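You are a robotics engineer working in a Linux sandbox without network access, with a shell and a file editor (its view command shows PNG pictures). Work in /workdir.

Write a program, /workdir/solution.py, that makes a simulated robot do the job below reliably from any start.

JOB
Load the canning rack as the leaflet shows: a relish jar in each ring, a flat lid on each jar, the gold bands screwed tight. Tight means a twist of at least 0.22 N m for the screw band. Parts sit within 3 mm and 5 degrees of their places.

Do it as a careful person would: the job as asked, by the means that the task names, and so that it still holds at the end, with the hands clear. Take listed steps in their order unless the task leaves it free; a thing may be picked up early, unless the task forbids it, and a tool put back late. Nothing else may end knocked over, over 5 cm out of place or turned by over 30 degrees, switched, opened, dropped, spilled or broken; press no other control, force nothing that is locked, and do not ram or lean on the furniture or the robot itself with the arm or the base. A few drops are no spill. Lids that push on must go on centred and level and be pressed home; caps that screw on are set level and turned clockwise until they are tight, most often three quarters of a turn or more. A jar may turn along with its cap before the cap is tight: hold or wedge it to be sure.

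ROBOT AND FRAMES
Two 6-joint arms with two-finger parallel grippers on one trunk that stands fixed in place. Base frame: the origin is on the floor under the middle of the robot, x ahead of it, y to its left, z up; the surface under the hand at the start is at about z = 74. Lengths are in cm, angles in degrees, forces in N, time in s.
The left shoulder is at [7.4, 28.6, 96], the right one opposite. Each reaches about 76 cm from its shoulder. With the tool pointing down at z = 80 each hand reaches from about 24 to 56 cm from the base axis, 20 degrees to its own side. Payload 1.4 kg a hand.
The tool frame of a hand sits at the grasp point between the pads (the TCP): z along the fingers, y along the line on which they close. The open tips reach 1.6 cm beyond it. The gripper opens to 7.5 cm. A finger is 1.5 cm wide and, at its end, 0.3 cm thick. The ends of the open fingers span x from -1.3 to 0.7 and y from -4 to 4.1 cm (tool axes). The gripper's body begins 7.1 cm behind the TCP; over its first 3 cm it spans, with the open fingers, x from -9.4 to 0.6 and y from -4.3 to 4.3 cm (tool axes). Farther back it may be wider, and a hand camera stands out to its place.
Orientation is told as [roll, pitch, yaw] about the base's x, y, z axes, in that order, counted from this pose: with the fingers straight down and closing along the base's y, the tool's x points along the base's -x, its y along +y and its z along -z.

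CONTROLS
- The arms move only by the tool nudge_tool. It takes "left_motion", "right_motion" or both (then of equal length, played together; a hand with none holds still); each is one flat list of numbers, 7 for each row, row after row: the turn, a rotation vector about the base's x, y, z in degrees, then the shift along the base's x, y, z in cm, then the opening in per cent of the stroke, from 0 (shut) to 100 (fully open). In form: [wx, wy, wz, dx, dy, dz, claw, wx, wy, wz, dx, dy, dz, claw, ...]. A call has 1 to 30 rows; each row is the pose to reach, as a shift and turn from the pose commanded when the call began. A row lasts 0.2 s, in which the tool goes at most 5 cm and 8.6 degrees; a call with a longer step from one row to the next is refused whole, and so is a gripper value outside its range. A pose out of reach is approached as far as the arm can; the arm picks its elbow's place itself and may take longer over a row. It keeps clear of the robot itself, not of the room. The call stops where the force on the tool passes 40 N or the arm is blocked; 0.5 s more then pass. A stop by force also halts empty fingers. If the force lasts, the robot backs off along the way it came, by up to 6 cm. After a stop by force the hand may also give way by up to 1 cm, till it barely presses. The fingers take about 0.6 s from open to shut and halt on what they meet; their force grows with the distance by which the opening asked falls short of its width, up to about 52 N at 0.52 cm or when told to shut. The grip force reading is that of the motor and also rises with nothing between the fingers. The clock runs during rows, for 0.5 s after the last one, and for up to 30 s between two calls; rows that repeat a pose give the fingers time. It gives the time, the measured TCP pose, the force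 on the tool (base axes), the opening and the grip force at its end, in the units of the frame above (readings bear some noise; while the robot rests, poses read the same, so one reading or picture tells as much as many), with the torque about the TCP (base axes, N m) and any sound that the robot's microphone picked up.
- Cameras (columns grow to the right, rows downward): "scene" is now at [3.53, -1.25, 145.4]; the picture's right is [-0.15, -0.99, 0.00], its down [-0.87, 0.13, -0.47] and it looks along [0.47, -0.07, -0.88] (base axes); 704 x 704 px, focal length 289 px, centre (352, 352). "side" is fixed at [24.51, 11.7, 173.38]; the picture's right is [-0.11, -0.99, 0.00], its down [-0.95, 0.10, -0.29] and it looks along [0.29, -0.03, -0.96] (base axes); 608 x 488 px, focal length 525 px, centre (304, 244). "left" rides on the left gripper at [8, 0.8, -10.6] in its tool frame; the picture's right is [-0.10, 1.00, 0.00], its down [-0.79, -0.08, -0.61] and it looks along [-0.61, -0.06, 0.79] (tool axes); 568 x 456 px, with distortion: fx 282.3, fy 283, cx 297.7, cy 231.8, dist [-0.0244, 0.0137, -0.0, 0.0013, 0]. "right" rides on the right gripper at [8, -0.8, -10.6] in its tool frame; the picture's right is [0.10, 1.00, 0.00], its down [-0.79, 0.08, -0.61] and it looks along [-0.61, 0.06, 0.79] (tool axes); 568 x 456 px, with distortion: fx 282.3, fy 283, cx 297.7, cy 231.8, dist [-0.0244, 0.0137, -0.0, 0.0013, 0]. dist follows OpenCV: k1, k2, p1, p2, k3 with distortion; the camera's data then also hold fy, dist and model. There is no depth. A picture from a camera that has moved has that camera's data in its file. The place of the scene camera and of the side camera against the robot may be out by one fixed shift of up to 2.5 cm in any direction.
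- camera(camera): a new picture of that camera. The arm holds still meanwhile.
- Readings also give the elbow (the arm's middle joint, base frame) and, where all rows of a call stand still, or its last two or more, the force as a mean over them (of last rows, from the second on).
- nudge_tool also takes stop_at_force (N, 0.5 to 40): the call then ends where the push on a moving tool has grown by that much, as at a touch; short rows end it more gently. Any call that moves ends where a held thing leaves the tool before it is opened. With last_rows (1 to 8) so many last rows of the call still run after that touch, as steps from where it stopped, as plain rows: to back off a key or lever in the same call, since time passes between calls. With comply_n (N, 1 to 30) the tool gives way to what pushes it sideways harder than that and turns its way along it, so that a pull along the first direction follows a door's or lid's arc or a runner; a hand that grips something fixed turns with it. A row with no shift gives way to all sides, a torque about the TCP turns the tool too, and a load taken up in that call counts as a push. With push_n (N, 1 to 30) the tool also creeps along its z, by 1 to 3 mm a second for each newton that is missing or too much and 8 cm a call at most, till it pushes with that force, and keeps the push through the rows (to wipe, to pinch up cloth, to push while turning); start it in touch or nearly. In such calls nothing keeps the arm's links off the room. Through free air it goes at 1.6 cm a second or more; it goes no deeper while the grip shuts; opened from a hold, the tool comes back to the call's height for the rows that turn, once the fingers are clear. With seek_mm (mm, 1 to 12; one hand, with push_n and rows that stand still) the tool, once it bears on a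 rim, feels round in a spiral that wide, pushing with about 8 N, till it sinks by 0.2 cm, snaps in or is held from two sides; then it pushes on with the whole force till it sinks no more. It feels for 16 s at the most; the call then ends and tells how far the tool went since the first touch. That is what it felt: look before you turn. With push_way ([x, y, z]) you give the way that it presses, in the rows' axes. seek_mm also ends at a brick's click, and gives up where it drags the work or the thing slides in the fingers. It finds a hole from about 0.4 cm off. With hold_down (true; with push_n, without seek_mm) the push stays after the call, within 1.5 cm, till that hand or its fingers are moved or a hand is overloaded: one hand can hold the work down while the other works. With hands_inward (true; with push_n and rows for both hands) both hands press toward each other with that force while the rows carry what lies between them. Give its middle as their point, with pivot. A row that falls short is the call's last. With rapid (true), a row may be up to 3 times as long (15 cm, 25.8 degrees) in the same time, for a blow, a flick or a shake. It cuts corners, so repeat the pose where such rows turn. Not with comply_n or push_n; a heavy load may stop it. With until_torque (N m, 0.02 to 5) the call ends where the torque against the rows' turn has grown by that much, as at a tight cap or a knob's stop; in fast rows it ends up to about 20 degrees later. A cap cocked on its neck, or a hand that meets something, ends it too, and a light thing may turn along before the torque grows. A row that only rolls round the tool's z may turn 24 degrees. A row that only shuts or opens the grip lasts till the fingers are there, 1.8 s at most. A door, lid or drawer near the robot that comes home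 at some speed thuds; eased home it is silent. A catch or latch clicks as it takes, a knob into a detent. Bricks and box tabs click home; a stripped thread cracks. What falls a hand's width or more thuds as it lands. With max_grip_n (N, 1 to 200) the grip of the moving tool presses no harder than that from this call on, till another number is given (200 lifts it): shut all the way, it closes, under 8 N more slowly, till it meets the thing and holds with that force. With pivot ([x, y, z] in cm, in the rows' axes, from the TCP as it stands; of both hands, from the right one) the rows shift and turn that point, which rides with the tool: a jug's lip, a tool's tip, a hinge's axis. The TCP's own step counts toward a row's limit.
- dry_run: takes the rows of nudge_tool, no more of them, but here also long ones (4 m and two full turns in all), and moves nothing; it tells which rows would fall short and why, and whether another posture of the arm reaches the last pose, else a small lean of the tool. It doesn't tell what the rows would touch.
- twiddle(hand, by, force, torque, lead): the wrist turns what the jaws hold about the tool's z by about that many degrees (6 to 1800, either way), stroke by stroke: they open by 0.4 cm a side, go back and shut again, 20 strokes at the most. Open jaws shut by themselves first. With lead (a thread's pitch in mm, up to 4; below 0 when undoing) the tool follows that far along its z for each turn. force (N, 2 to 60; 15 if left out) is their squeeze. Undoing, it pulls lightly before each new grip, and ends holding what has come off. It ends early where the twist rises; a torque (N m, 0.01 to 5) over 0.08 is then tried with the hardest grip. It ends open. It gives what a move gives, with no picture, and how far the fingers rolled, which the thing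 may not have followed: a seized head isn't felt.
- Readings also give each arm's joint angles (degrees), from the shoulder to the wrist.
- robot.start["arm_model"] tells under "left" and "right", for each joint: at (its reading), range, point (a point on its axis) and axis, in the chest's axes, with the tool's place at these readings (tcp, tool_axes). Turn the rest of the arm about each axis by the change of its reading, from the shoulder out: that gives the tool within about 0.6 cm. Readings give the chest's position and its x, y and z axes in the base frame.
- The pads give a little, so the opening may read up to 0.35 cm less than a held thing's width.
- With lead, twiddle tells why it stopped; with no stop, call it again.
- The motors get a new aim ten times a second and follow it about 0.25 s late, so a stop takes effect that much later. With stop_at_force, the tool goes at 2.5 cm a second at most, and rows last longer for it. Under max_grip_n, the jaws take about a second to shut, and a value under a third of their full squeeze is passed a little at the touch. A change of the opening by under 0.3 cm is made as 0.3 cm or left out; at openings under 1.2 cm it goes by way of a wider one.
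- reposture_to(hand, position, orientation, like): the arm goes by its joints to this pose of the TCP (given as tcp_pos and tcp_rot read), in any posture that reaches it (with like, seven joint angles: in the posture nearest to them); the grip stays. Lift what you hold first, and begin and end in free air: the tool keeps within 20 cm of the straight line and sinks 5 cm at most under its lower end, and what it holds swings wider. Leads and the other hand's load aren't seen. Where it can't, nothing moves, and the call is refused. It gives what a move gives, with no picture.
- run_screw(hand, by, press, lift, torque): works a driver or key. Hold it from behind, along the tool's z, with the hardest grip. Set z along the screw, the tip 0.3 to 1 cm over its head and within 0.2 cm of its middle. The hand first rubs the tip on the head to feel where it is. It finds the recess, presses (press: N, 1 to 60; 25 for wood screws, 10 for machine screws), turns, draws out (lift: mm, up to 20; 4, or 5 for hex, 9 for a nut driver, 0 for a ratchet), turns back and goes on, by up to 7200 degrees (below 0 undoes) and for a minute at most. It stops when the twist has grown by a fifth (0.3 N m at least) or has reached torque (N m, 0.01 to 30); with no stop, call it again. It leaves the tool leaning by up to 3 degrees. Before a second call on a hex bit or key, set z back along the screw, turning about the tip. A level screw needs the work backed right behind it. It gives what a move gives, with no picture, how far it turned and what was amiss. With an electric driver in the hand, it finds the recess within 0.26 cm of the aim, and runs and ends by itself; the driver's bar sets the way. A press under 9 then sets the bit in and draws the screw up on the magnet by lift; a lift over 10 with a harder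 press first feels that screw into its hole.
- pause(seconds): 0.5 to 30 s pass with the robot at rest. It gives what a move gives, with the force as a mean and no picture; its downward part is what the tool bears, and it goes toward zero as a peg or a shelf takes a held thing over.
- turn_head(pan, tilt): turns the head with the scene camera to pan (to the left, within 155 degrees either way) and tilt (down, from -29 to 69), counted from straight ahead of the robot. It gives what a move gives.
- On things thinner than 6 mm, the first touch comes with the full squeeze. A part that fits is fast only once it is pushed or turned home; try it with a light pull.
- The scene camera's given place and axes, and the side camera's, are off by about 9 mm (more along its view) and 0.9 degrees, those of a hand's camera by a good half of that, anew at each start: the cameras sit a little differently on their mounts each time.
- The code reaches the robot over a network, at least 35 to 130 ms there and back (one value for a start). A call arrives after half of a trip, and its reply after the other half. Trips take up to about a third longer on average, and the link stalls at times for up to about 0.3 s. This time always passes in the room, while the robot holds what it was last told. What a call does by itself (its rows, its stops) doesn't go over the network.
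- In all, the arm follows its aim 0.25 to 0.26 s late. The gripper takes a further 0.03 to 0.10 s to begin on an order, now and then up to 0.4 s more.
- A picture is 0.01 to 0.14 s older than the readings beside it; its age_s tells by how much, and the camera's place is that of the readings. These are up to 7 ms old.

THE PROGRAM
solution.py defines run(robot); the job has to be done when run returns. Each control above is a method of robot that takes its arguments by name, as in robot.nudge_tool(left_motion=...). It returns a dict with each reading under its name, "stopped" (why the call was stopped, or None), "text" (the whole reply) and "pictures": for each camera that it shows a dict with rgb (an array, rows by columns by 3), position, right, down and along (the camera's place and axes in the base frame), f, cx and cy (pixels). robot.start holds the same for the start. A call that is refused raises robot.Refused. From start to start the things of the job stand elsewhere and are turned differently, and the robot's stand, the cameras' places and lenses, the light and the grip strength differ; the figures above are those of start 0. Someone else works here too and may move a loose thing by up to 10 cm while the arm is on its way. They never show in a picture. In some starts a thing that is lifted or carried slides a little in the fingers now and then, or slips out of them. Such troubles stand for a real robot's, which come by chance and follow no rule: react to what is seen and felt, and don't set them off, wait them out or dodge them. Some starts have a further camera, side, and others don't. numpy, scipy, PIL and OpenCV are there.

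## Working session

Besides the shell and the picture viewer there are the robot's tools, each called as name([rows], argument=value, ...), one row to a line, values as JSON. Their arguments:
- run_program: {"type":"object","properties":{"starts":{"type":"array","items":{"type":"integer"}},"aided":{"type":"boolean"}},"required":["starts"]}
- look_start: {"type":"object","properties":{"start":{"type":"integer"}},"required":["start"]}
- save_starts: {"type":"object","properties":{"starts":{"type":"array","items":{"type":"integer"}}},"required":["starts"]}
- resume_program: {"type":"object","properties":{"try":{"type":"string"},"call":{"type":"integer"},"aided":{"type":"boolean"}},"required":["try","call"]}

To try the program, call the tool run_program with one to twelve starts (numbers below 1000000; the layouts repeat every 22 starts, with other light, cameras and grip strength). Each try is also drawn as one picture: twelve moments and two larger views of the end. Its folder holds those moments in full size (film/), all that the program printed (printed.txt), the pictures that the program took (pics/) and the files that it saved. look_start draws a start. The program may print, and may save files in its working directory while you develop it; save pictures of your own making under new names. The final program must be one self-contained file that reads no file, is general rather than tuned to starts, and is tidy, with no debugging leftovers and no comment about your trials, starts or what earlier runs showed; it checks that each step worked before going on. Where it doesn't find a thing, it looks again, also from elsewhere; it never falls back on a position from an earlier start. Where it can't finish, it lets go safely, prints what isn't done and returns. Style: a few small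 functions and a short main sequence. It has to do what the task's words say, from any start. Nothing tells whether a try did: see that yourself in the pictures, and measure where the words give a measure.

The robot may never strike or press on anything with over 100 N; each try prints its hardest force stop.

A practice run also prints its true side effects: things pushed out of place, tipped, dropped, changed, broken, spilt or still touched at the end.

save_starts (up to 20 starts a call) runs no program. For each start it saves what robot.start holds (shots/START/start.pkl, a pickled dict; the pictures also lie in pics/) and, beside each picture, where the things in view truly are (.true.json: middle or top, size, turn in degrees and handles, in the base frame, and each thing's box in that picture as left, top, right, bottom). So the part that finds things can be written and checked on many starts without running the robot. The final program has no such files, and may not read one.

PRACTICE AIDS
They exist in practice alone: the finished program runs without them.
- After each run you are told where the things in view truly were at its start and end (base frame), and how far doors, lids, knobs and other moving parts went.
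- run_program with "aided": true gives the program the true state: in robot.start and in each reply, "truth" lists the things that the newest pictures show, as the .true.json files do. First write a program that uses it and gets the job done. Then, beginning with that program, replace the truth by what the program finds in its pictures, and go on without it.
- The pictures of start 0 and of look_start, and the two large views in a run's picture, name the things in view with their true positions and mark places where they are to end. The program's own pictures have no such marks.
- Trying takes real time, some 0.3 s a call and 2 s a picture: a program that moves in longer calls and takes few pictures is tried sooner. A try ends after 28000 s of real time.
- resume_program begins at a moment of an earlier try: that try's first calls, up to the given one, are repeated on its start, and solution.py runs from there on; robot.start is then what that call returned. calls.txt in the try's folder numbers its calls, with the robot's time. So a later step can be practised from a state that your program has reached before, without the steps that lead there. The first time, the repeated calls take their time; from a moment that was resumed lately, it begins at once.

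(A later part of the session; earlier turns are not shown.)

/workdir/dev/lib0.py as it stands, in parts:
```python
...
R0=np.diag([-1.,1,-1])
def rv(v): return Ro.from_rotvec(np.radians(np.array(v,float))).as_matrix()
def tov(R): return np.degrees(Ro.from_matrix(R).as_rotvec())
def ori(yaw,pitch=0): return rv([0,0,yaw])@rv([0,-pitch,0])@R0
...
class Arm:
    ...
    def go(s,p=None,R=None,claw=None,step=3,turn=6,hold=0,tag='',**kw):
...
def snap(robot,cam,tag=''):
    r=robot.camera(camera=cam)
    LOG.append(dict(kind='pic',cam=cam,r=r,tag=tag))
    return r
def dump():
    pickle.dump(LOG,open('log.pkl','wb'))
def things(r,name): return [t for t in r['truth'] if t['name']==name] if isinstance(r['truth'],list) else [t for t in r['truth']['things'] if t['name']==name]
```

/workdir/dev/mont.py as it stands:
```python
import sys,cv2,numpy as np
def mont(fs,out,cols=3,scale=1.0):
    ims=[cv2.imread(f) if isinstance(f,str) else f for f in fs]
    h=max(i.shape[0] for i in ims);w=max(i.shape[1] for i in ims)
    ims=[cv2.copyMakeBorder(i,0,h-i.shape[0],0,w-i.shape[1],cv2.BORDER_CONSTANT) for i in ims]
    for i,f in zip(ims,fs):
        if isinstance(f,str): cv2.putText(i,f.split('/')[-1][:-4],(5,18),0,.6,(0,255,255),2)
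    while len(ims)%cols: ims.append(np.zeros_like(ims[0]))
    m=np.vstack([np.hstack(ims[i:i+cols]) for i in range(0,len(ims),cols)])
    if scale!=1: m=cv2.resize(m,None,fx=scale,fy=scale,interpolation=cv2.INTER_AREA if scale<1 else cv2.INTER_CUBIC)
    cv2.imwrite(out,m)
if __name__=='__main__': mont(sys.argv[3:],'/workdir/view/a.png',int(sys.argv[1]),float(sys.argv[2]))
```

View /workdir/view/a.png

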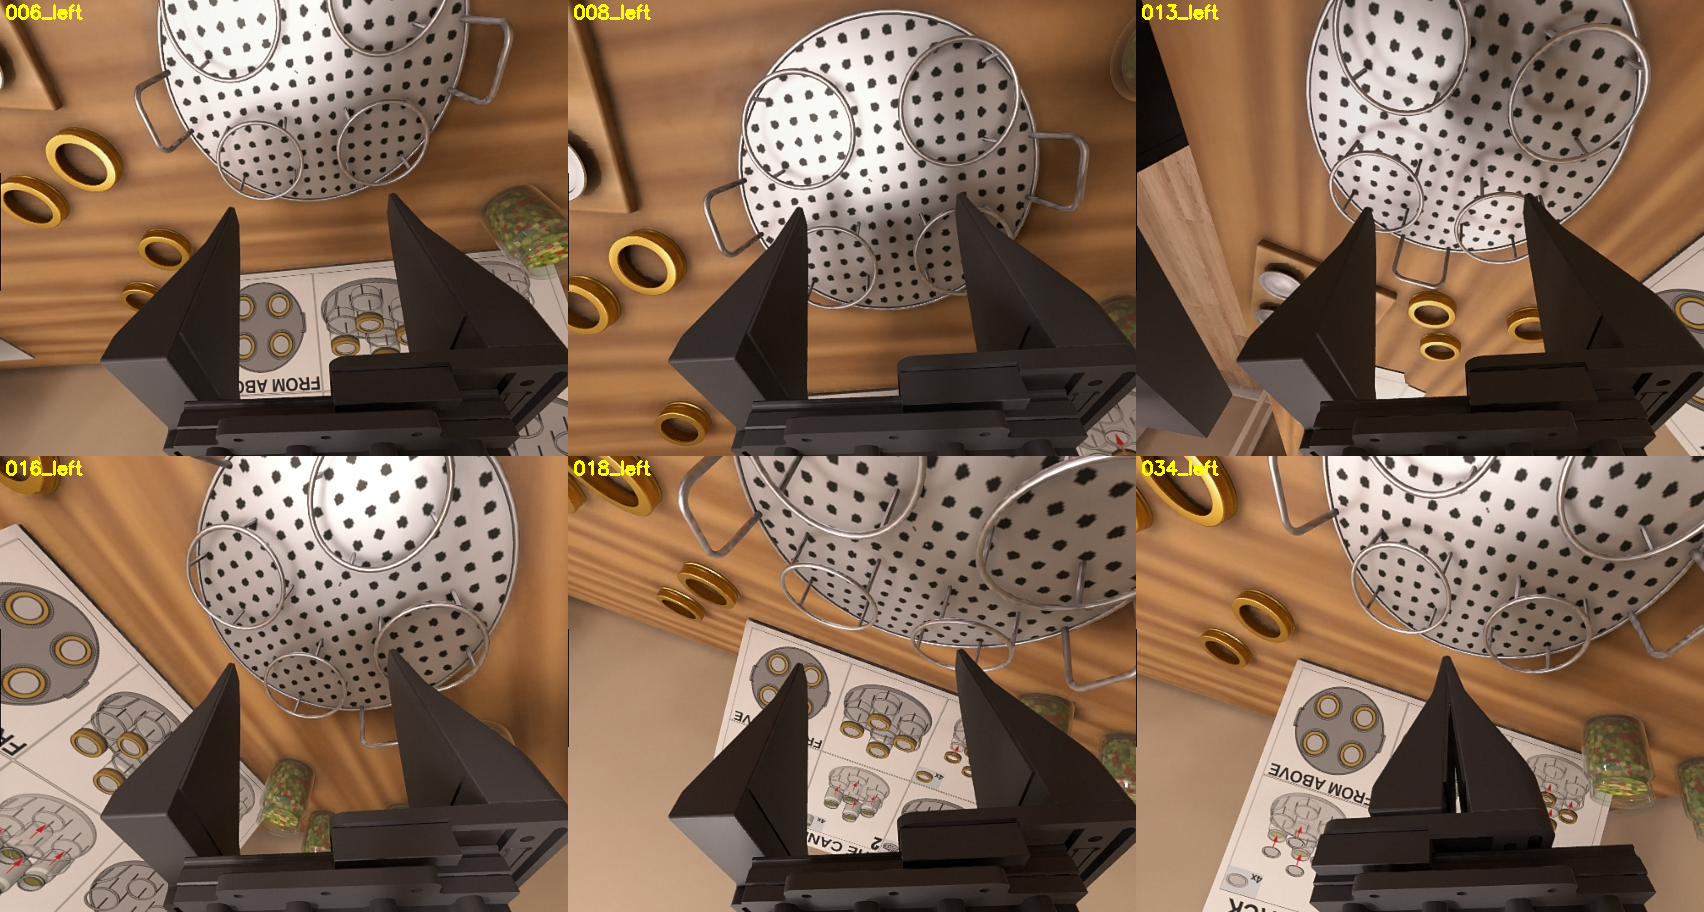

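```bash
cd /workdir; cat > dev/vis0.py <<'E'
import pickle, numpy as np, cv2
from scipy.spatial.transform import Rotation as Ro
from scipy.spatial import cKDTree
from scipy.optimize import least_squares
np.set_printoptions(precision=2,suppress=True,linewidth=170)
class Cam:
    def __init__(s,p):
        s.rgb=p['rgb'];s.p=np.array(p['position'],float)
        u,_,vt=np.linalg.svd(np.array([p['right'],p['down'],p['along']]).T);s.R=u@vt
        s.K=np.array([[p['f'],0,p['cx']],[0,p.get('fy',p['f']),p['cy']],[0,0,1.]]);s.D=np.array(p.get('dist',np.zeros(5)),float)
    def proj(s,X):
        X=np.asarray(X,float);c=(X.reshape(-1,3)-s.p)@s.R
        return cv2.projectPoints(c,np.zeros(3),np.zeros(3),s.K,s.D)[0].reshape(X.shape[:-1]+(2,))
    def rays(s,uv):
        n=cv2.undistortPoints(np.asarray(uv,float).reshape(-1,1,2),s.K,s.D).reshape(-1,2)
        return np.c_[n,np.ones(len(n))]@s.R.T
    def plane(s,uv,z):
        d=s.rays(uv);return s.p+d*((z-s.p[2])/d[:,2:])
    def top(s,c,z,half,ppc):
        g=(np.arange(int(2*half*ppc))+.5)/ppc-half
        X,Y=np.meshgrid(g,g)
        uv=s.proj(np.dstack([c[0]-Y,c[1]-X,np.full_like(X,z)])).astype(np.float32)
        return cv2.remap(s.rgb,uv[...,0],uv[...,1],cv2.INTER_CUBIC)
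def dots(cam):
    g=cv2.GaussianBlur(cam.rgb.astype(np.float32).mean(2),(0,0),.6)
    bg=cv2.morphologyEx(g,cv2.MORPH_CLOSE,cv2.getStructuringElement(cv2.MORPH_ELLIPSE,(17,17)))
    k=1-g/(bg+1)
    n,lab,st,ce=cv2.connectedComponentsWithStats((k>.45).astype(np.uint8))
    out=[]
    for i in range(1,n):
        x,y,w,h,a=st[i]
        if a<5 or a>250 or a<.45*w*h or max(w,h)>2.5*min(w,h):continue
        out.append(ce[i])
    return np.array(out)
def lattice(cam,c,z):
    uv=dots(cam);P=cam.plane(uv,z)[:,:2]
    k=np.linalg.norm(P-c[:2],axis=1)<13;uv=uv[k];P=P[k]
    t=cKDTree(P);d,j=t.query(P,5);sp=np.median(d[:,1:3])
    v=(P[j[:,1:]]-P[:,None]).reshape(-1,2);v=v[abs(np.linalg.norm(v,axis=1)/sp-1)<.15]
    a=np.angle(np.exp(4j*np.arctan2(v[:,1],v[:,0])).sum())/4
    B=sp*np.array([[np.cos(a),np.sin(a)],[-np.sin(a),np.cos(a)]])
    good=np.where(abs(d[:,1:]/sp-1).max(1)<.15)[0]
    s=good[np.argmin(np.linalg.norm(P[good]-P[good].mean(0),axis=1))]
    I=(P-P[s])@np.linalg.inv(B)
    for rad in (2.3,3.5,5,7,10,20,20):
        J=np.round(I);k=(np.linalg.norm(I-J,axis=1)<(.25 if rad<10 else .13))&(np.linalg.norm(J,axis=1)<rad)
        H,_=cv2.findHomography(P[k],J[k]);I=cv2.perspectiveTransform(P[None],H)[0]
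    return uv[k],J[k],sp,P[s],B
E
cat > dev/t1.py <<'E'
import sys;sys.path.insert(0,'dev')
from vis0 import *
from mont import mont
L=pickle.load(open('runs/004_start1/log.pkl','rb'))
ims=[]
for l in L:
    if l['kind']=='pic' and l['cam']=='left':
        cam=Cam(l['r']['pictures']['left'])
        uv,J,sp,o,B=lattice(cam,np.array([39,12]),74.3)
        X=np.c_[o+J@(B/sp*1.4),np.full(len(J),74.3)]
        ok,r,t=cv2.solvePnP(X,uv,cam.K,cam.D,flags=cv2.SOLVEPNP_IPPE);r,t=cv2.solvePnPRefineLM(X,uv,cam.K,cam.D,r,t)
        R=cv2.Rodrigues(r)[0].T;p=-R@t.ravel()
        print(len(J),round(sp,3),np.degrees(np.arctan2(B[0,1],B[0,0])).round(1),'dp',p-cam.p,'dr',np.degrees(Ro.from_matrix(R@cam.R.T).as_rotvec()),end=' ')
        cam.R,cam.p=R,p
        print('res',np.sqrt(((cam.proj(X)-uv)**2).mean()).round(2))
        ims.append(cam.top([39,12],74.3,14,30)[...,::-1])
mont([ims[0],ims[2]],'view/a.png',2)
E
python3 dev/t1.py
```

```text
161 1.402 3.2 dp [  2.19  20.7  -62.17] dr [-113.91  -90.95  -34.23] res 74.89
130 1.422 3.2 dp [ -2.65  21.23 -45.01] dr [-111.43  -92.52  -38.12] res 143.56
149 1.467 3.4 dp [-1.3   0.19 -1.96] dr [-0.2  -4.27 -0.17] res 0.4
145 1.478 3.2 dp [-1.36  0.21 -2.  ] dr [-0.34 -4.18 -0.1 ] res 0.39
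135 1.435 3.8 dp [-1.35 -0.22 -1.13] dr [-0.34 -4.08  0.73] res 0.42
148 1.375 2.1 dp [-1.4   0.1  -0.76] dr [ 0.29 -3.97 -0.6 ] res 0.48
108 1.253 1.9 dp [-1.37 -0.17 -0.43] dr [ 0.28 -3.87 -0.17] res 0.6
117 1.375 2.8 dp [-1.17 -0.14 -1.  ] dr [ 0.58 -4.08  0.01] res 0.61
120 1.364 2.6 dp [-1.17 -0.13 -0.95] dr [ 0.6  -3.98 -0.13] res 0.71
114 1.364 2.9 dp [ -2.48  17.21 -23.16] dr [-17.06 -88.66 -68.81] res 98.51
119 1.359 2.4 dp [ -1.42  18.79 -22.99] dr [-18.19 -91.36 -77.61] res 117.74
117 1.37 2.4 dp [ -1.38  13.98 -22.65] dr [-17.21 -84.86 -56.03] res 84.86
121 1.368 2.6 dp [-1.2  -0.11 -1.04] dr [ 0.56 -4.15 -0.09] res 0.67
```

View /workdir/view/a.png

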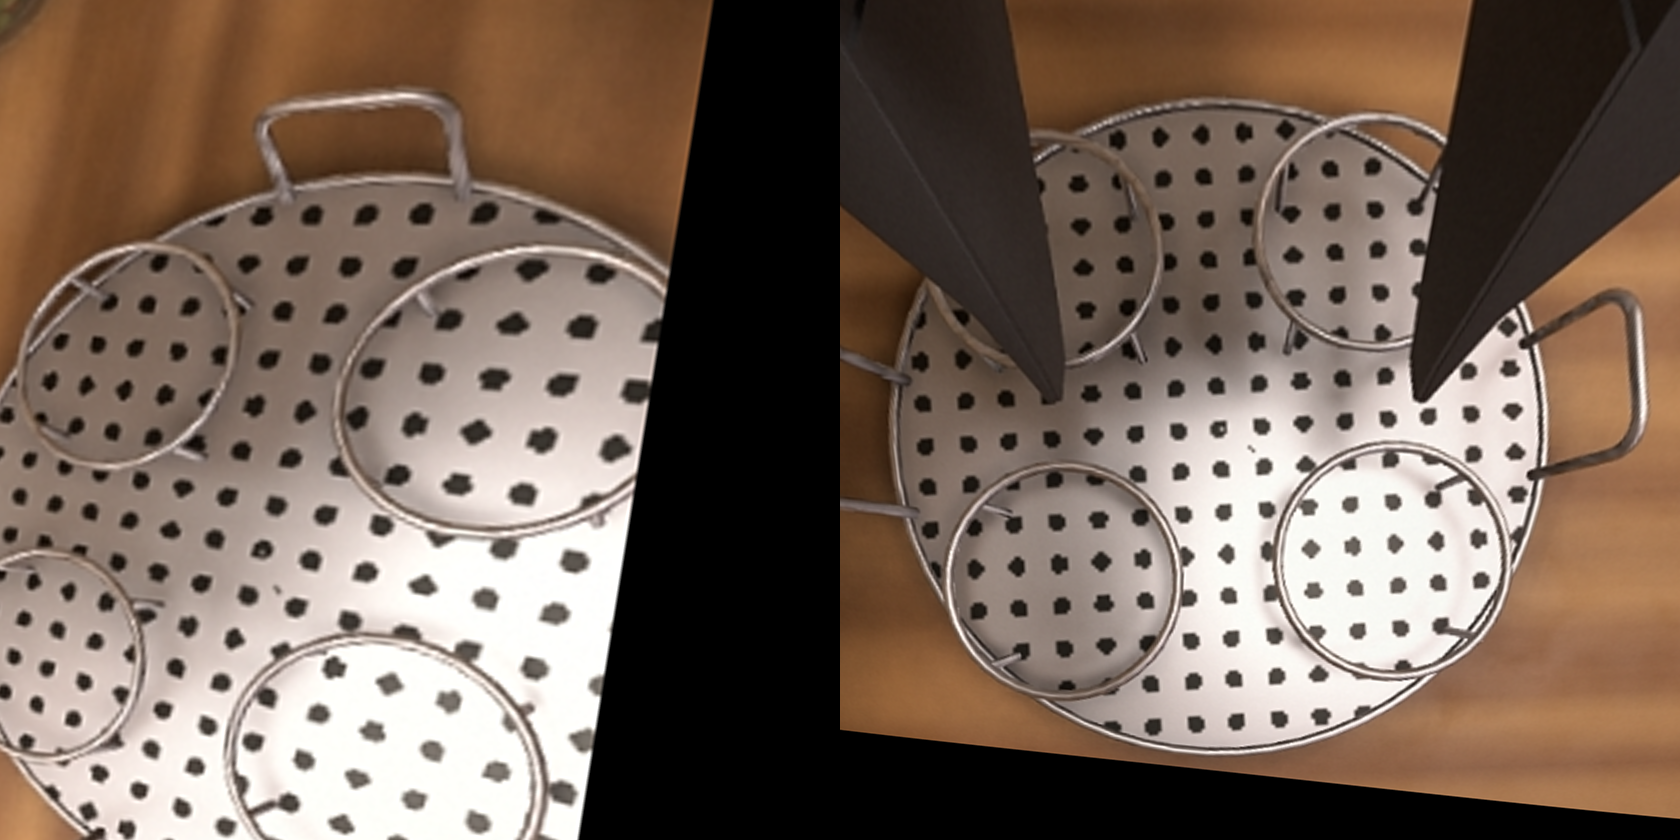

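```bash
cd /workdir; cat >> dev/vis0.py <<'E'
def refine(cam,X,uv):
    def f(x):
        c=(X-cam.p-x[:3])@(Ro.from_rotvec(x[3:]).as_matrix()@cam.R)
        return (cv2.projectPoints(c,np.zeros(3),np.zeros(3),cam.K,cam.D)[0].reshape(-1,2)-uv).ravel()
    s=least_squares(f,np.zeros(6),loss='soft_l1',f_scale=.5)
    cam.p=cam.p+s.x[:3];cam.R=Ro.from_rotvec(s.x[3:]).as_matrix()@cam.R
    return s.x[:3],np.degrees(s.x[3:]),np.sqrt((s.fun**2).mean())
def rackcam(cam,c,yaw,z=74.3,sp=1.4):
    uv,J,s0,o,B=lattice(cam,np.array(c),z)
    a=np.radians(yaw);Bt=np.array([[np.cos(a),np.sin(a)],[-np.sin(a),np.cos(a)]])
    J=np.round(J@(B/s0)@Bt.T)
    best=None
    for i in range(-8,9):
        for j in range(-8,9):
            r=np.linalg.norm(J-[i,j],axis=1)
            p=o+np.array([i,j])@Bt*s0
            sc=(r>7.7).sum()+.3*np.linalg.norm(p-c[:2])
            if best is None or sc<best[0]:best=(sc,i,j)
    J=J-best[1:];k=np.linalg.norm(J,axis=1)<7.1
    X=np.c_[np.array(c[:2])+J[k]@Bt*sp,np.full(k.sum(),z)]
    return refine(cam,X,uv[k])
E
cat > dev/t1.py <<'E'
import sys;sys.path.insert(0,'dev')
from vis0 import *
from mont import mont
from scipy.ndimage import map_coordinates
L=pickle.load(open('runs/004_start1/log.pkl','rb'))
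cams=[]
for l in L:
    if l['kind']=='pic' and l['cam']=='left':
        cam=Cam(l['r']['pictures']['left'])
        print(*rackcam(cam,np.array([39,12]),-88.))
        cams.append(cam)
pickle.dump(cams,open('dev/cams1.pkl','wb'))
ims=[]
for z in (77,77.8):
    t=[cams[i].top([39,12],z,13,32).astype(float)[...,::-1] for i in (2,4,5)]
    ims.append(np.dstack([x.mean(2) for x in t]).astype(np.uint8))
mont(ims,'view/a.png',2)
E
python3 dev/t1.py
```

```text
[-0.79 -1.16 -1.57] [-0.13 -4.11 -1.28] 0.3431394099548976
[-0.64 -1.11 -1.51] [-0.03 -3.91 -1.24] 0.4872582946589109
[-1.04 -1.   -1.97] [-0.34 -4.3  -1.63] 0.36807120038462304
[-1.06 -0.83 -2.01] [-0.54 -4.27 -1.34] 0.37542388592582476
[-1.15 -0.96 -1.13] [-0.36 -4.13 -1.08] 0.3542650938134036
[-0.21 -0.45 -0.75] [ 0.2  -4.   -0.76] 0.46394417261534093
[-1.43 -1.05 -0.42] [ 0.22 -3.84 -0.06] 0.6094291841836468
[-1.71 -1.08 -1.02] [ 0.44 -4.06 -0.81] 0.6233860467645667
[-1.69 -1.07 -0.98] [ 0.45 -4.   -0.78] 0.7217069945042777
[-1.69 -1.08 -1.01] [ 0.46 -4.08 -0.81] 0.5371829272829032
[-1.7  -1.08 -1.01] [ 0.48 -4.03 -0.78] 0.5927635096838704
[-1.69 -1.04 -1.05] [ 0.45 -4.04 -0.74] 0.4961063315844056
[-1.7  -1.04 -1.03] [ 0.45 -4.04 -0.76] 0.6820924112471509
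```

View /workdir/view/a.png

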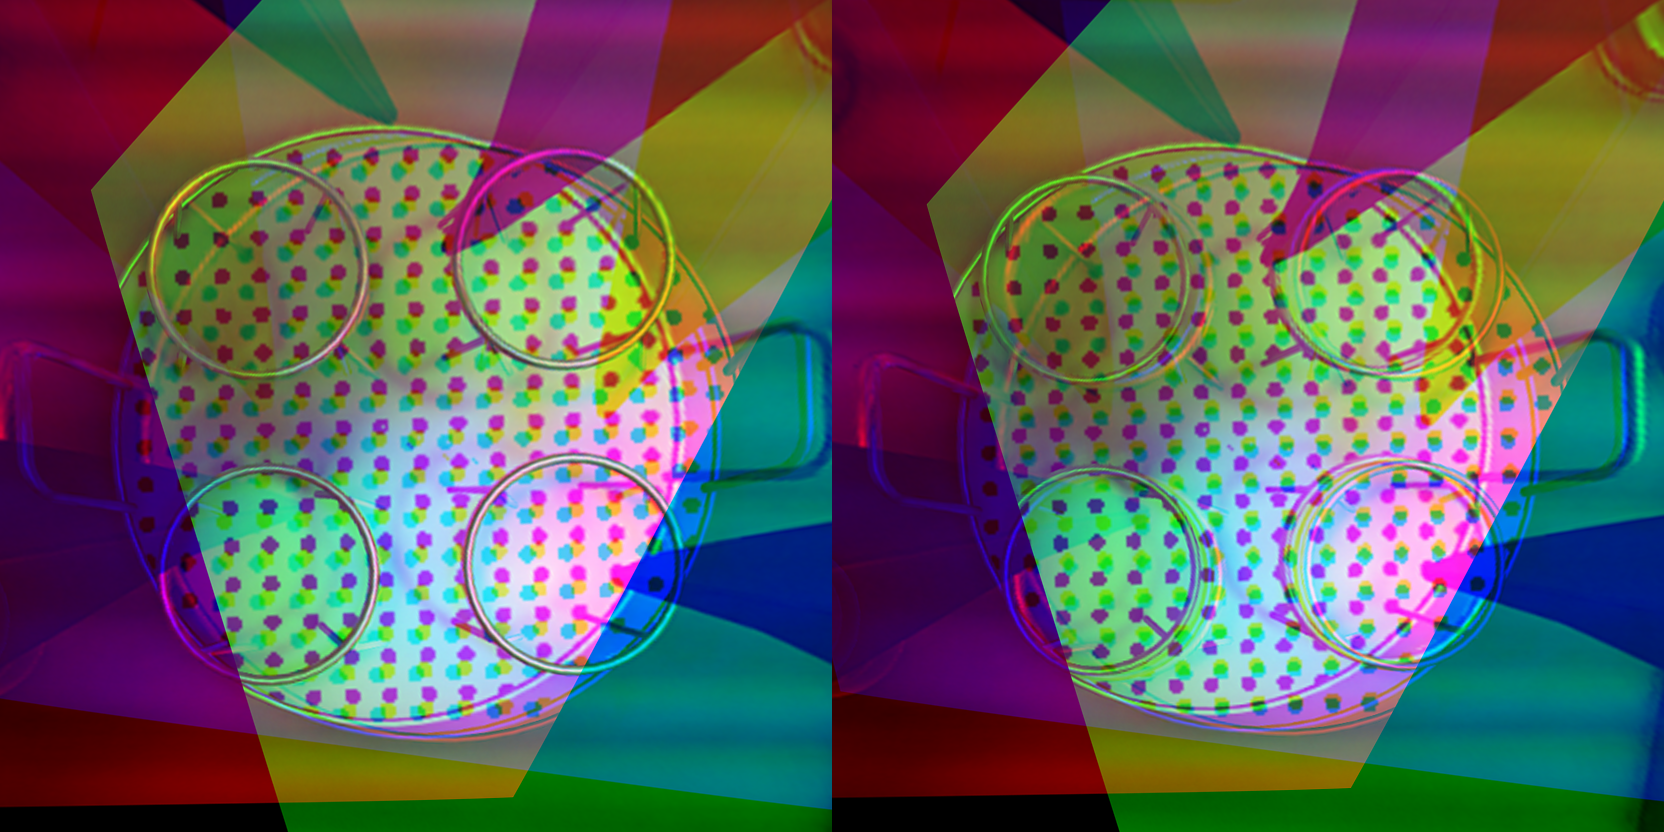

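```bash
cd /workdir; cat > dev/e2.py <<'E'
def run(robot):
    try:
        L=Arm(robot,'left');Rr=Arm(robot,'right')
        off=np.array([-.3,1.0,1.3])
        c=np.array([39,23.3,79.0])+off
        L.go(c+[0,0,8],ori(0,-4),claw=50,hold=2)
        L.go(c+[0,0,1.5],hold=2);snap(robot,'left')
        L.go(c,hold=2)
        L.go(claw=0,hold=4);snap(robot,'left')
        for dz in (1,2):
            L.go(c+[0,0,dz],hold=3,stop_at_force=15);r=snap(robot,'left');print(things(r,'canning rack'))
        L.go(c,hold=2)
        L.go(c+[0,2,0],hold=3,stop_at_force=15);r=snap(robot,'left');print(things(r,'canning rack'))
        L.go(c,hold=2)
        L.go(claw=50,hold=3)
        L.go(c+[0,0,10])
        j=np.array([32.6,30,80.5])+off
        L.go(j+[0,0,9],claw=100,hold=2);snap(robot,'left')
        L.go(j+[0,0,4],claw=100,hold=2);snap(robot,'left')
        L.go(j,claw=100,hold=2);snap(robot,'left')
        L.go(claw=0,hold=5);snap(robot,'left')
        L.go(j+[0,0,6],hold=3);r=snap(robot,'left');print(things(r,'relish jar'))
        L.go([42,12,88],hold=3);r=snap(robot,'left');print(things(r,'relish jar'))
        L.go(j+[0,0,6],hold=3)
        L.go(j,hold=3);L.go(claw=100,hold=3);L.go(j+[0,0,9])
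    finally: dump()
E
cat dev/lib0.py dev/e2.py > solution.py
```

```text
(no output)
```

run_program(starts=[1], aided=true)

```text
start 1: the program ran to its end; ended at 38 s after 32 calls; force stops 0; side effects: none; picture: runs/005_start1/film.png
truly, at the start (base frame, cm): canning rack middle [39.0, 12.0, 76.6], turned -88.0 degrees; relish jar middle [42.5, 43.0, 77.9], turned 112.0 degrees; flat lid middle [25.9, -9.6, 76.4], turned -101.0 degrees; relish jar middle [54.9, 44.2, 77.9], turned -173.0 degrees; flat lid middle [24.3, -18.1, 76.4], turned -101.0 degrees; relish jar middle [32.6, 30.0, 77.9], turned 137.0 degrees; flat lid middle [34.1, -11.1, 76.4], turned -101.0 degrees; relish jar middle [53.8, 31.5, 77.9], turned 34.0 degrees; flat lid middle [32.5, -19.6, 76.4], turned -101.0 degrees; screw band middle [43.0, -9.0, 74.7], turned -90.0 degrees; screw band middle [46.6, -17.3, 74.7], turned -85.0 degrees; screw band middle [54.9, -6.8, 74.7], turned 86.0 degrees; screw band middle [63.6, -14.1, 74.7], turned 141.0 degrees; peg board middle [29.2, -14.6, 75.1], turned -101.0 degrees; white pizza box lid flap middle [37.5, -31.9, 74.1], turned to 0.0 degrees (shut 90.0, open 0.0); white pizza box left lid wing middle [27.4, -42.2, 74.1], turned to 0.0 degrees (shut 90.0, open 0.0)
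truly, at the end (base frame, cm): canning rack middle [38.8, 13.6, 76.6], turned -91.0 degrees; relish jar middle [42.5, 43.0, 77.9], turned 112.0 degrees; flat lid middle [25.9, -9.6, 76.4], turned -101.0 degrees; relish jar middle [54.9, 44.2, 77.9], turned -173.0 degrees; flat lid middle [24.3, -18.1, 76.4], turned -101.0 degrees; relish jar middle [32.6, 31.0, 77.9], turned 136.0 degrees; flat lid middle [34.1, -11.1, 76.4], turned -101.0 degrees; relish jar middle [53.8, 31.5, 77.9], turned 34.0 degrees; flat lid middle [32.5, -19.6, 76.4], turned -101.0 degrees; screw band middle [43.0, -9.0, 74.7], turned -90.0 degrees; screw band middle [46.6, -17.3, 74.7], turned -85.0 degrees; screw band middle [54.9, -6.8, 74.7], turned 86.0 degrees; screw band middle [63.6, -14.1, 74.7], turned 141.0 degrees; peg board middle [29.2, -14.6, 75.1], turned -101.0 degrees; white pizza box lid flap middle [37.5, -31.9, 74.1], turned to 0.0 degrees (shut 90.0, open 0.0); white pizza box left lid wing middle [27.4, -42.2, 74.1], turned to 0.0 degrees (shut 90.0, open 0.0)
truly, parts that move: white pizza box lid flap turns from 90 (shut) to 0 (open) degrees: 0 at the start, 0 to 0 on the way, 0 at the end; white pizza box left lid wing turns from 90 (shut) to 0 (open) degrees: 0 at the start, 0 to 0 on the way, 0 at the end
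-1.5]  []
 t=23.6 left p[32.27 30.91 81.96] err[-0.03 -0.09  0.16] rerr[ 0.1  -0.3   0.09] f[-1.  -0.3  1. ] m[-0.04  0.02 -0.03] w7.49 g0.0 q[ -1.6  21.9   0.  117.9  43.9  90.2  -1.5]  []
 t=25.9 left p[32.23 30.76 81.92] err[-0.07 -0.24  0.12] rerr[-0.5  -0.1   0.13] f[-0.4  0.1  0.6] m[ 0.04 -0.03  0.04] w5.06 g59.3 q[ -1.7  22.    0.  117.9  44.   89.6  -1.6]  []
 t=27.7 left p[32.16 30.74 87.27] err[-0.14 -0.26 -0.53] rerr[-0.5   0.4   0.04] f[ 0.  -0.1 -4.2] m[-0.06  0.01  0.03] w5.06 g59.5 q[ -1.6  16.3   0.  111.9  56.2  89.6  -1.6]  []
[{'name': 'relish jar', 'centre': [42.5, 43.0, 77.9], 'size': [5.9, 5.9, 7.8], 'yaw': 112.0, 'tilt': 0, 'foot_top_z': [74.0, 81.8]}, {'name': 'relish jar', 'centre': [54.9, 44.2, 77.9], 'size': [5.9, 5.9, 7.8], 'yaw': -173.0, 'tilt': 0, 'foot_top_z': [74.0, 81.8]}, {'name': 'relish jar', 'centre': [32.5, 30.8, 83.2], 'size': [5.9, 5.9, 7.8], 'yaw': 136.0, 'tilt': 0, 'foot_top_z': [79.3, 87.1]}, {'name': 'relish jar', 'centre': [53.8, 31.5, 77.9], 'size': [5.9, 5.9, 7.8], 'yaw': 34.0, 'tilt': 0, 'foot_top_z': [74.0, 81.8]}]
 t=30.7 left p[41.99 12.25 87.45] err[-0.01  0.25 -0.55] rerr[ 0.5   0.1  -0.04] f[-2.8  1.3 -3.3] m[0.02 0.02 0.  ] w5.06 g59.6 q[23.3 45.4  0.  66.3 72.4 88.8 23.2]  []
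[{'name': 'relish jar', 'centre': [42.5, 43.0, 77.9], 'size': [5.9, 5.9, 7.8], 'yaw': 112.0, 'tilt': 0, 'foot_top_z': [74.0, 81.8]}, {'name': 'relish jar', 'centre': [54.9, 44.2, 77.9], 'size': [5.9, 5.9, 7.8], 'yaw': -173.0, 'tilt': 0, 'foot_top_z': [74.0, 81.8]}, {'name': 'relish jar', 'centre': [42.3, 11.8, 83.3], 'size': [5.9, 5.9, 7.8], 'yaw': 136.0, 'tilt': 0, 'foot_top_z': [79.4, 87.3]}, {'name': 'relish jar', 'centre': [53.8, 31.5, 77.9], 'size': [5.9, 5.9, 7.8], 'yaw': 34.0, 'tilt': 0, 'foot_top_z': [74.0, 81.8]}]
 t=33.7 left p[32.28 30.83 87.31] err[-0.02 -0.17 -0.49] rerr[-0.1   0.5   0.21] f[ 1.6 -0.4 -2.5] m[-0.03  0.03  0.02] w5.06 g60.1 q[ -1.5  16.6   0.  111.4  56.4  90.   -1.4]  []
 t=35.3 left p[32.31 30.9  81.92] err[ 0.01 -0.1   0.12] rerr[-0.1  -0.    0.11] f[ 0.4 -0.1  1.2] m[-0.04 -0.06 -0.01] w5.06 g59.8 q[ -1.7  22.2   0.  117.6  44.1  90.   -1.6]  []
 t=37.0 left p[32.33 30.91 81.91] err[ 0.03 -0.09  0.11] rerr[-0.1  -0.1   0.11] f[ 0.5 -0.1  0.6] m[0.   0.03 0.06] w7.49 g0.1 q[ -1.7  22.2   0.  117.6  44.1  90.   -1.6]  []
 t=38.2 left p[32.19 30.88 90.59] err[-0.11 -0.12 -0.21] rerr[-0.1   0.4   0.01] f[-0.2  0.4 -2.3] m[-0.01 -0.08  0.02] w7.49 g0.1 q[ -1.7  13.9   0.  106.9  63.6  90.   -1.6]  []
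```

```bash
cd /workdir/runs/005_start1; head -16 printed.txt | cut -c1-190; cd pics; ls *left.png | tr '\n' ' '; python3 /workdir/dev/mont.py 3 1 $(ls *left.png | sed -n '3p;5p;7p;9p;10p;12p')
```

```text
 t=2.3 left p[38.41 24.33 88.42] err[-0.29  0.03  0.12] rerr[0.1  0.   0.29] f[-2.4  0.2  0.3] m[0.05 0.02 0.03] w3.81 g0.2 q[ 8.5 28.7  0.  91.3 64.  89.5  8.7]  []
 t=3.9 left p[38.82 24.28 82.07] err[ 0.12 -0.02  0.27] rerr[ 0.1  -0.3   0.09] f[ 0.6 -0.7  1.4] m[ 0.02 -0.02  0.04] w3.81 g0.0 q[ 8.5 34.5  0.  97.5 51.5 89.5  8.6]  []
 t=5.3 left p[38.76 24.29 80.49] err[ 0.06 -0.01  0.19] rerr[ 0.1  -0.2   0.09] f[-0.3 -0.7  0.3] m[-0.01  0.04  0.02] w3.81 g0.1 q[ 8.5 36.3  0.  98.7 48.7 89.5  8.6]  []
 t=7.1 left p[38.85 24.   80.38] err[ 0.15 -0.3   0.08] rerr[-0.5  -0.5   0.73] f[ 2.2 -0.4  0.8] m[-0.02  0.    0.2 ] w0.32 g60.0 q[ 8.6 36.3  0.  98.9 48.2 89.   9.3]  []
 t=8.9 left p[38.81 23.98 80.49] err[ 0.11 -0.32 -0.81] rerr[-0.4  -0.3   0.83] f[-0.6 -1.5 -3.1] m[ 0.01 -0.02  0.13] w0.32 g60.6 q[ 8.6 36.3  0.  98.8 48.5 89.   9.4]  []
[{'name': 'canning rack', 'centre': [38.9, 12.5, 76.7], 'size': [23.0, 21.9, 5.3], 'yaw': -90.0, 'tilt': 0, 'foot_top_z': [74.0, 79.4]}]
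 t=10.7 left p[38.79 24.01 81.49] err[ 0.09 -0.29 -0.81] rerr[-0.4  -0.2   0.73] f[-0.5 -1.4 -2.9] m[-0.02  0.    0.05] w0.32 g60.1 q[ 8.6 35.2  0.  98.  50.5 89.   9.3]  []
[{'name': 'canning rack', 'centre': [38.8, 12.7, 77.2], 'size': [23.0, 21.9, 5.3], 'yaw': -90.0, 'tilt': 3, 'foot_top_z': [74.0, 80.4]}]
 t=12.1 left p[38.9  24.15 80.41] err[ 0.2  -0.15  0.11] rerr[ 0.  -0.7  0.4] f[ 0.6 -0.6  0.5] m[0.   0.02 0.02] w0.32 g60.1 q[ 8.6 36.2  0.  99.  48.  89.5  9. ]  []
 t=14.1 left p[39.01 25.3  80.42] err[ 0.31 -1.    0.12] rerr[-1.4  -0.7   0.19] f[ 1.4 -2.   0.9] m[0.   0.01 0.03] w0.32 g60.1 q[ 6.3 36.   0.  99.4 47.7 88.2  6.5]  []
[{'name': 'canning rack', 'centre': [38.8, 13.8, 76.6], 'size': [23.0, 21.9, 5.3], 'yaw': -91.0, 'tilt': 0, 'foot_top_z': [74.0, 79.3]}]
 t=15.6 left p[38.82 24.77 80.43] err[0.12 0.47 0.13] rerr[ 0.3  -0.6   0.18] f[-0.9  1.7  1. ] m[-0.07 -0.03 -0.03] w0.32 g60.0 q[ 7.9 36.   0.  99.3 48.  89.8  8.1]  []
 t=17.2 left p[38.79 24.48 80.41] err[0.09 0.18 0.11] rerr[ 0.5  -0.6   0.07] f[-1.7  0.7 -0.2] m[ 0.03 -0.02 -0.03] w3.71 g0.0 q[ 8.4 36.   0.  99.3 48.1 90.   8.5]  []
 t=18.6 left p[38.51 24.46 89.85] err[-0.19  0.16 -0.45] rerr[0.5  0.5  0.06] f[ 0.9  0.5 -1.6] m[ 0.04 -0.06 -0.04] w3.71 g0.0 q[ 8.5 28.7  0.  88.2 67.7 89.9  8.6]  []
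 t=20.5 left p[32.35 30.82 90.68] err[ 0.05 -0.18 -0.12] rerr[0.1  0.1  0.19] f[ 3.1 -0.4 -0.1] m[-0.03  0.04 -0.01] w7.49 g0.1 q[ -1.5  13.9   0.  106.7  63.6  90.1  -1.4]  []
 t=22.0 left p[32.33 30.9  85.94] err[ 0.03 -0.1   0.14] rerr[ 0.1  -0.4   0.09] f[ 0.  -0.4  1. ] m[-0.05  0.03  0.03] w7.49 g0.0 q[ -1.6  17.3   0.  113.8  52.6  90.2  -1.5]  []
000_left.png 003_left.png 007_left.png 009_left.png 012_left.png 015_left.png 021_left.png 023_left.png 026_left.png 028_left.png 030_left.png 033_left.png 
```

View /workdir/view/a.png

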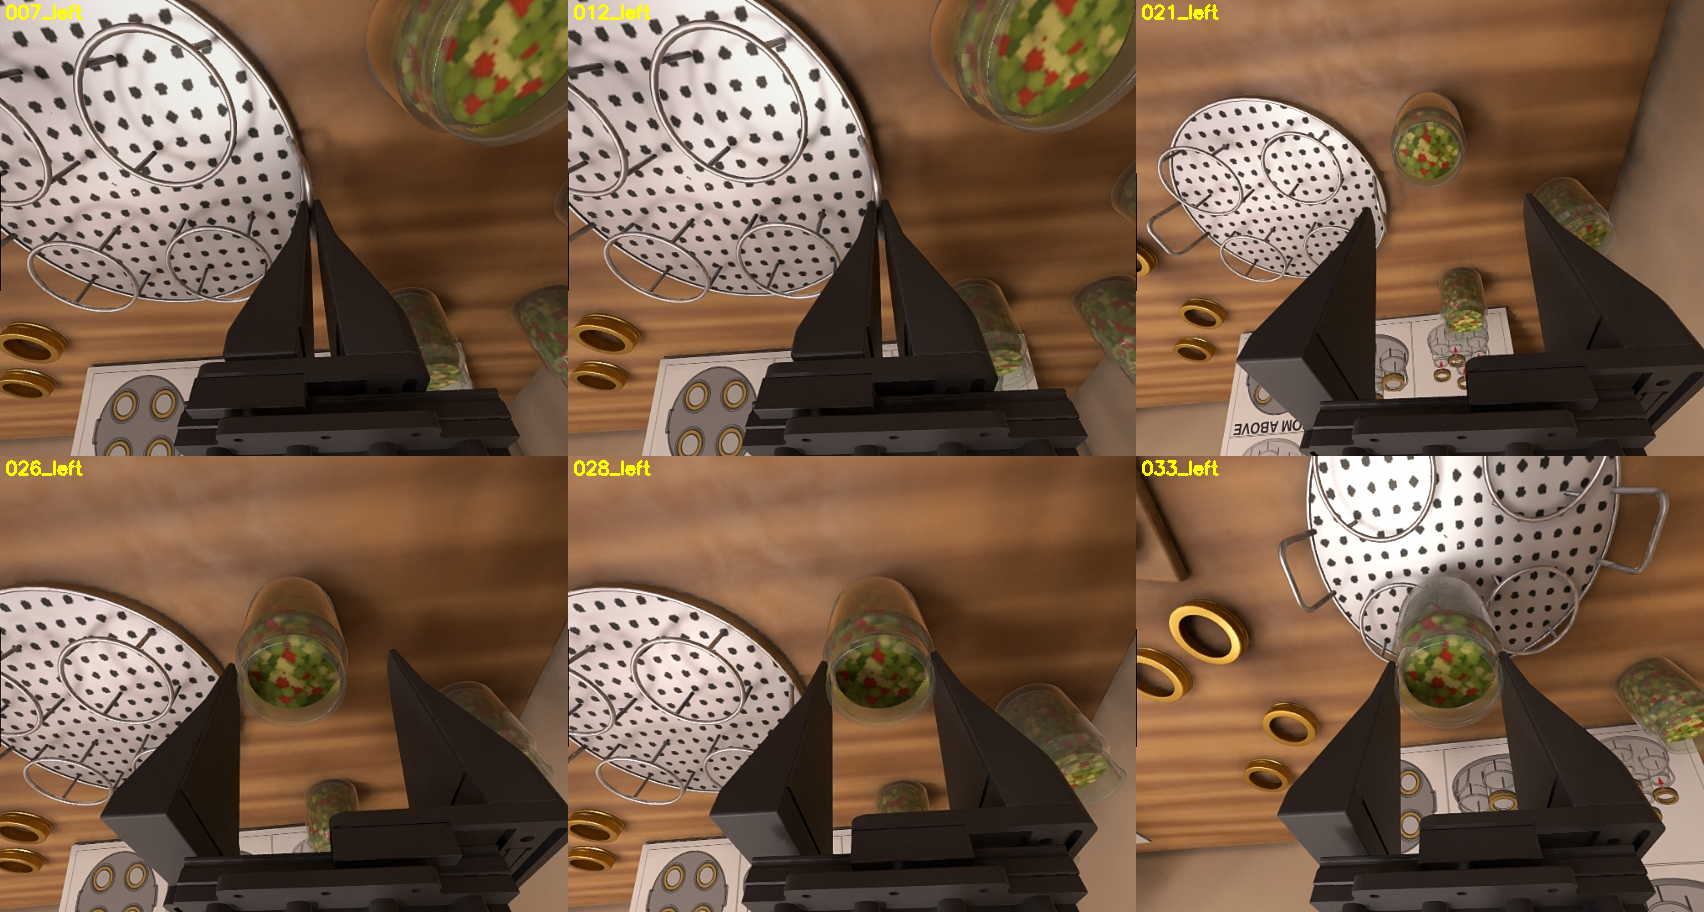

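```bash
cd /workdir; cat >> dev/lib0.py <<'E'
def ik(h,p,R):
    s=1 if h=='left' else -1
    W=p+R@[-4.4,0,-16.63]-[6,30*s,96];az=np.degrees(np.arctan2(W[1],W[0]))
    th,r5,r6=Ro.from_matrix(rv([0,0,-az])@R@R0).as_euler('YXZ',degrees=True)
    x=np.hypot(W[0],W[1])-2+7.4*np.sin(np.radians(th));z=W[2]+7.4*np.cos(np.radians(th))
    d=np.hypot(x,z);c=(d*d-26.4**2-25.224**2)/(2*26.4*25.224)
    if c>.995:return None
    b=np.arccos(c);q2=np.degrees(np.arctan2(x,z)-np.arctan2(25.224*np.sin(b),26.4+25.224*c));q3=np.degrees(b)+13.76
    q4=th+180-q2-q3
    if abs(q4)>86 or abs(r5)>85 or abs(r6)>114 or q3>170:return None
    return np.array([az,q2,q3,q4,r5,r6])
def pathok(h,p0,R0_,p1,R1):
    w=tov(R1@R0_.T)
    return all(ik(h,p0+(p1-p0)*t,rv(w*t)@R0_) is not None for t in np.linspace(.1,1,10))
E
cat > dev/e3.py <<'E'
def run(robot):
    try:
        A={h:Arm(robot,h) for h in('left','right')}
        c=np.array(things(robot.start,'canning rack')[0]['centre']);c[2]=74.3
        rng=np.random.default_rng(1)
        for h,o in(('left','right'),('right','left')):
            a=A[h];s=1 if h=='left' else -1
            A[o].go([26,-36*s,98],ori(0))
            n=0
            az=np.degrees(np.arctan2(c[1]-30*s,c[0]-6))
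            for k in range(20000):
                R=ori(az+rng.uniform(-95,95),rng.uniform(-25,40))@rv([rng.uniform(-10,10),0,0])
                p=c+[rng.uniform(-22,8),rng.uniform(-20,20),rng.uniform(12,24)]
                cp=p+R@[8,0,-10.6];d=R.T@(c-cp);d/=np.linalg.norm(d)
                look=rv([0,-18,0])@[0,0,1]
                if d@look<np.cos(np.radians(22)) or np.linalg.norm(c-cp)>36 or cp[2]<88 or p[0]<24:continue
                if not pathok(h,a.cp,a.cR,p,R):continue
                a.go(p,R,hold=2);snap(robot,h);n+=1
                if n==16:break
            a.go(a.cp+[0,0,1],hold=1)
            a.go([30,20*s,95],ori(-20*s,10))
    finally: dump()
E
cat dev/lib0.py dev/e3.py > solution.py
```

```text
(no output)
```

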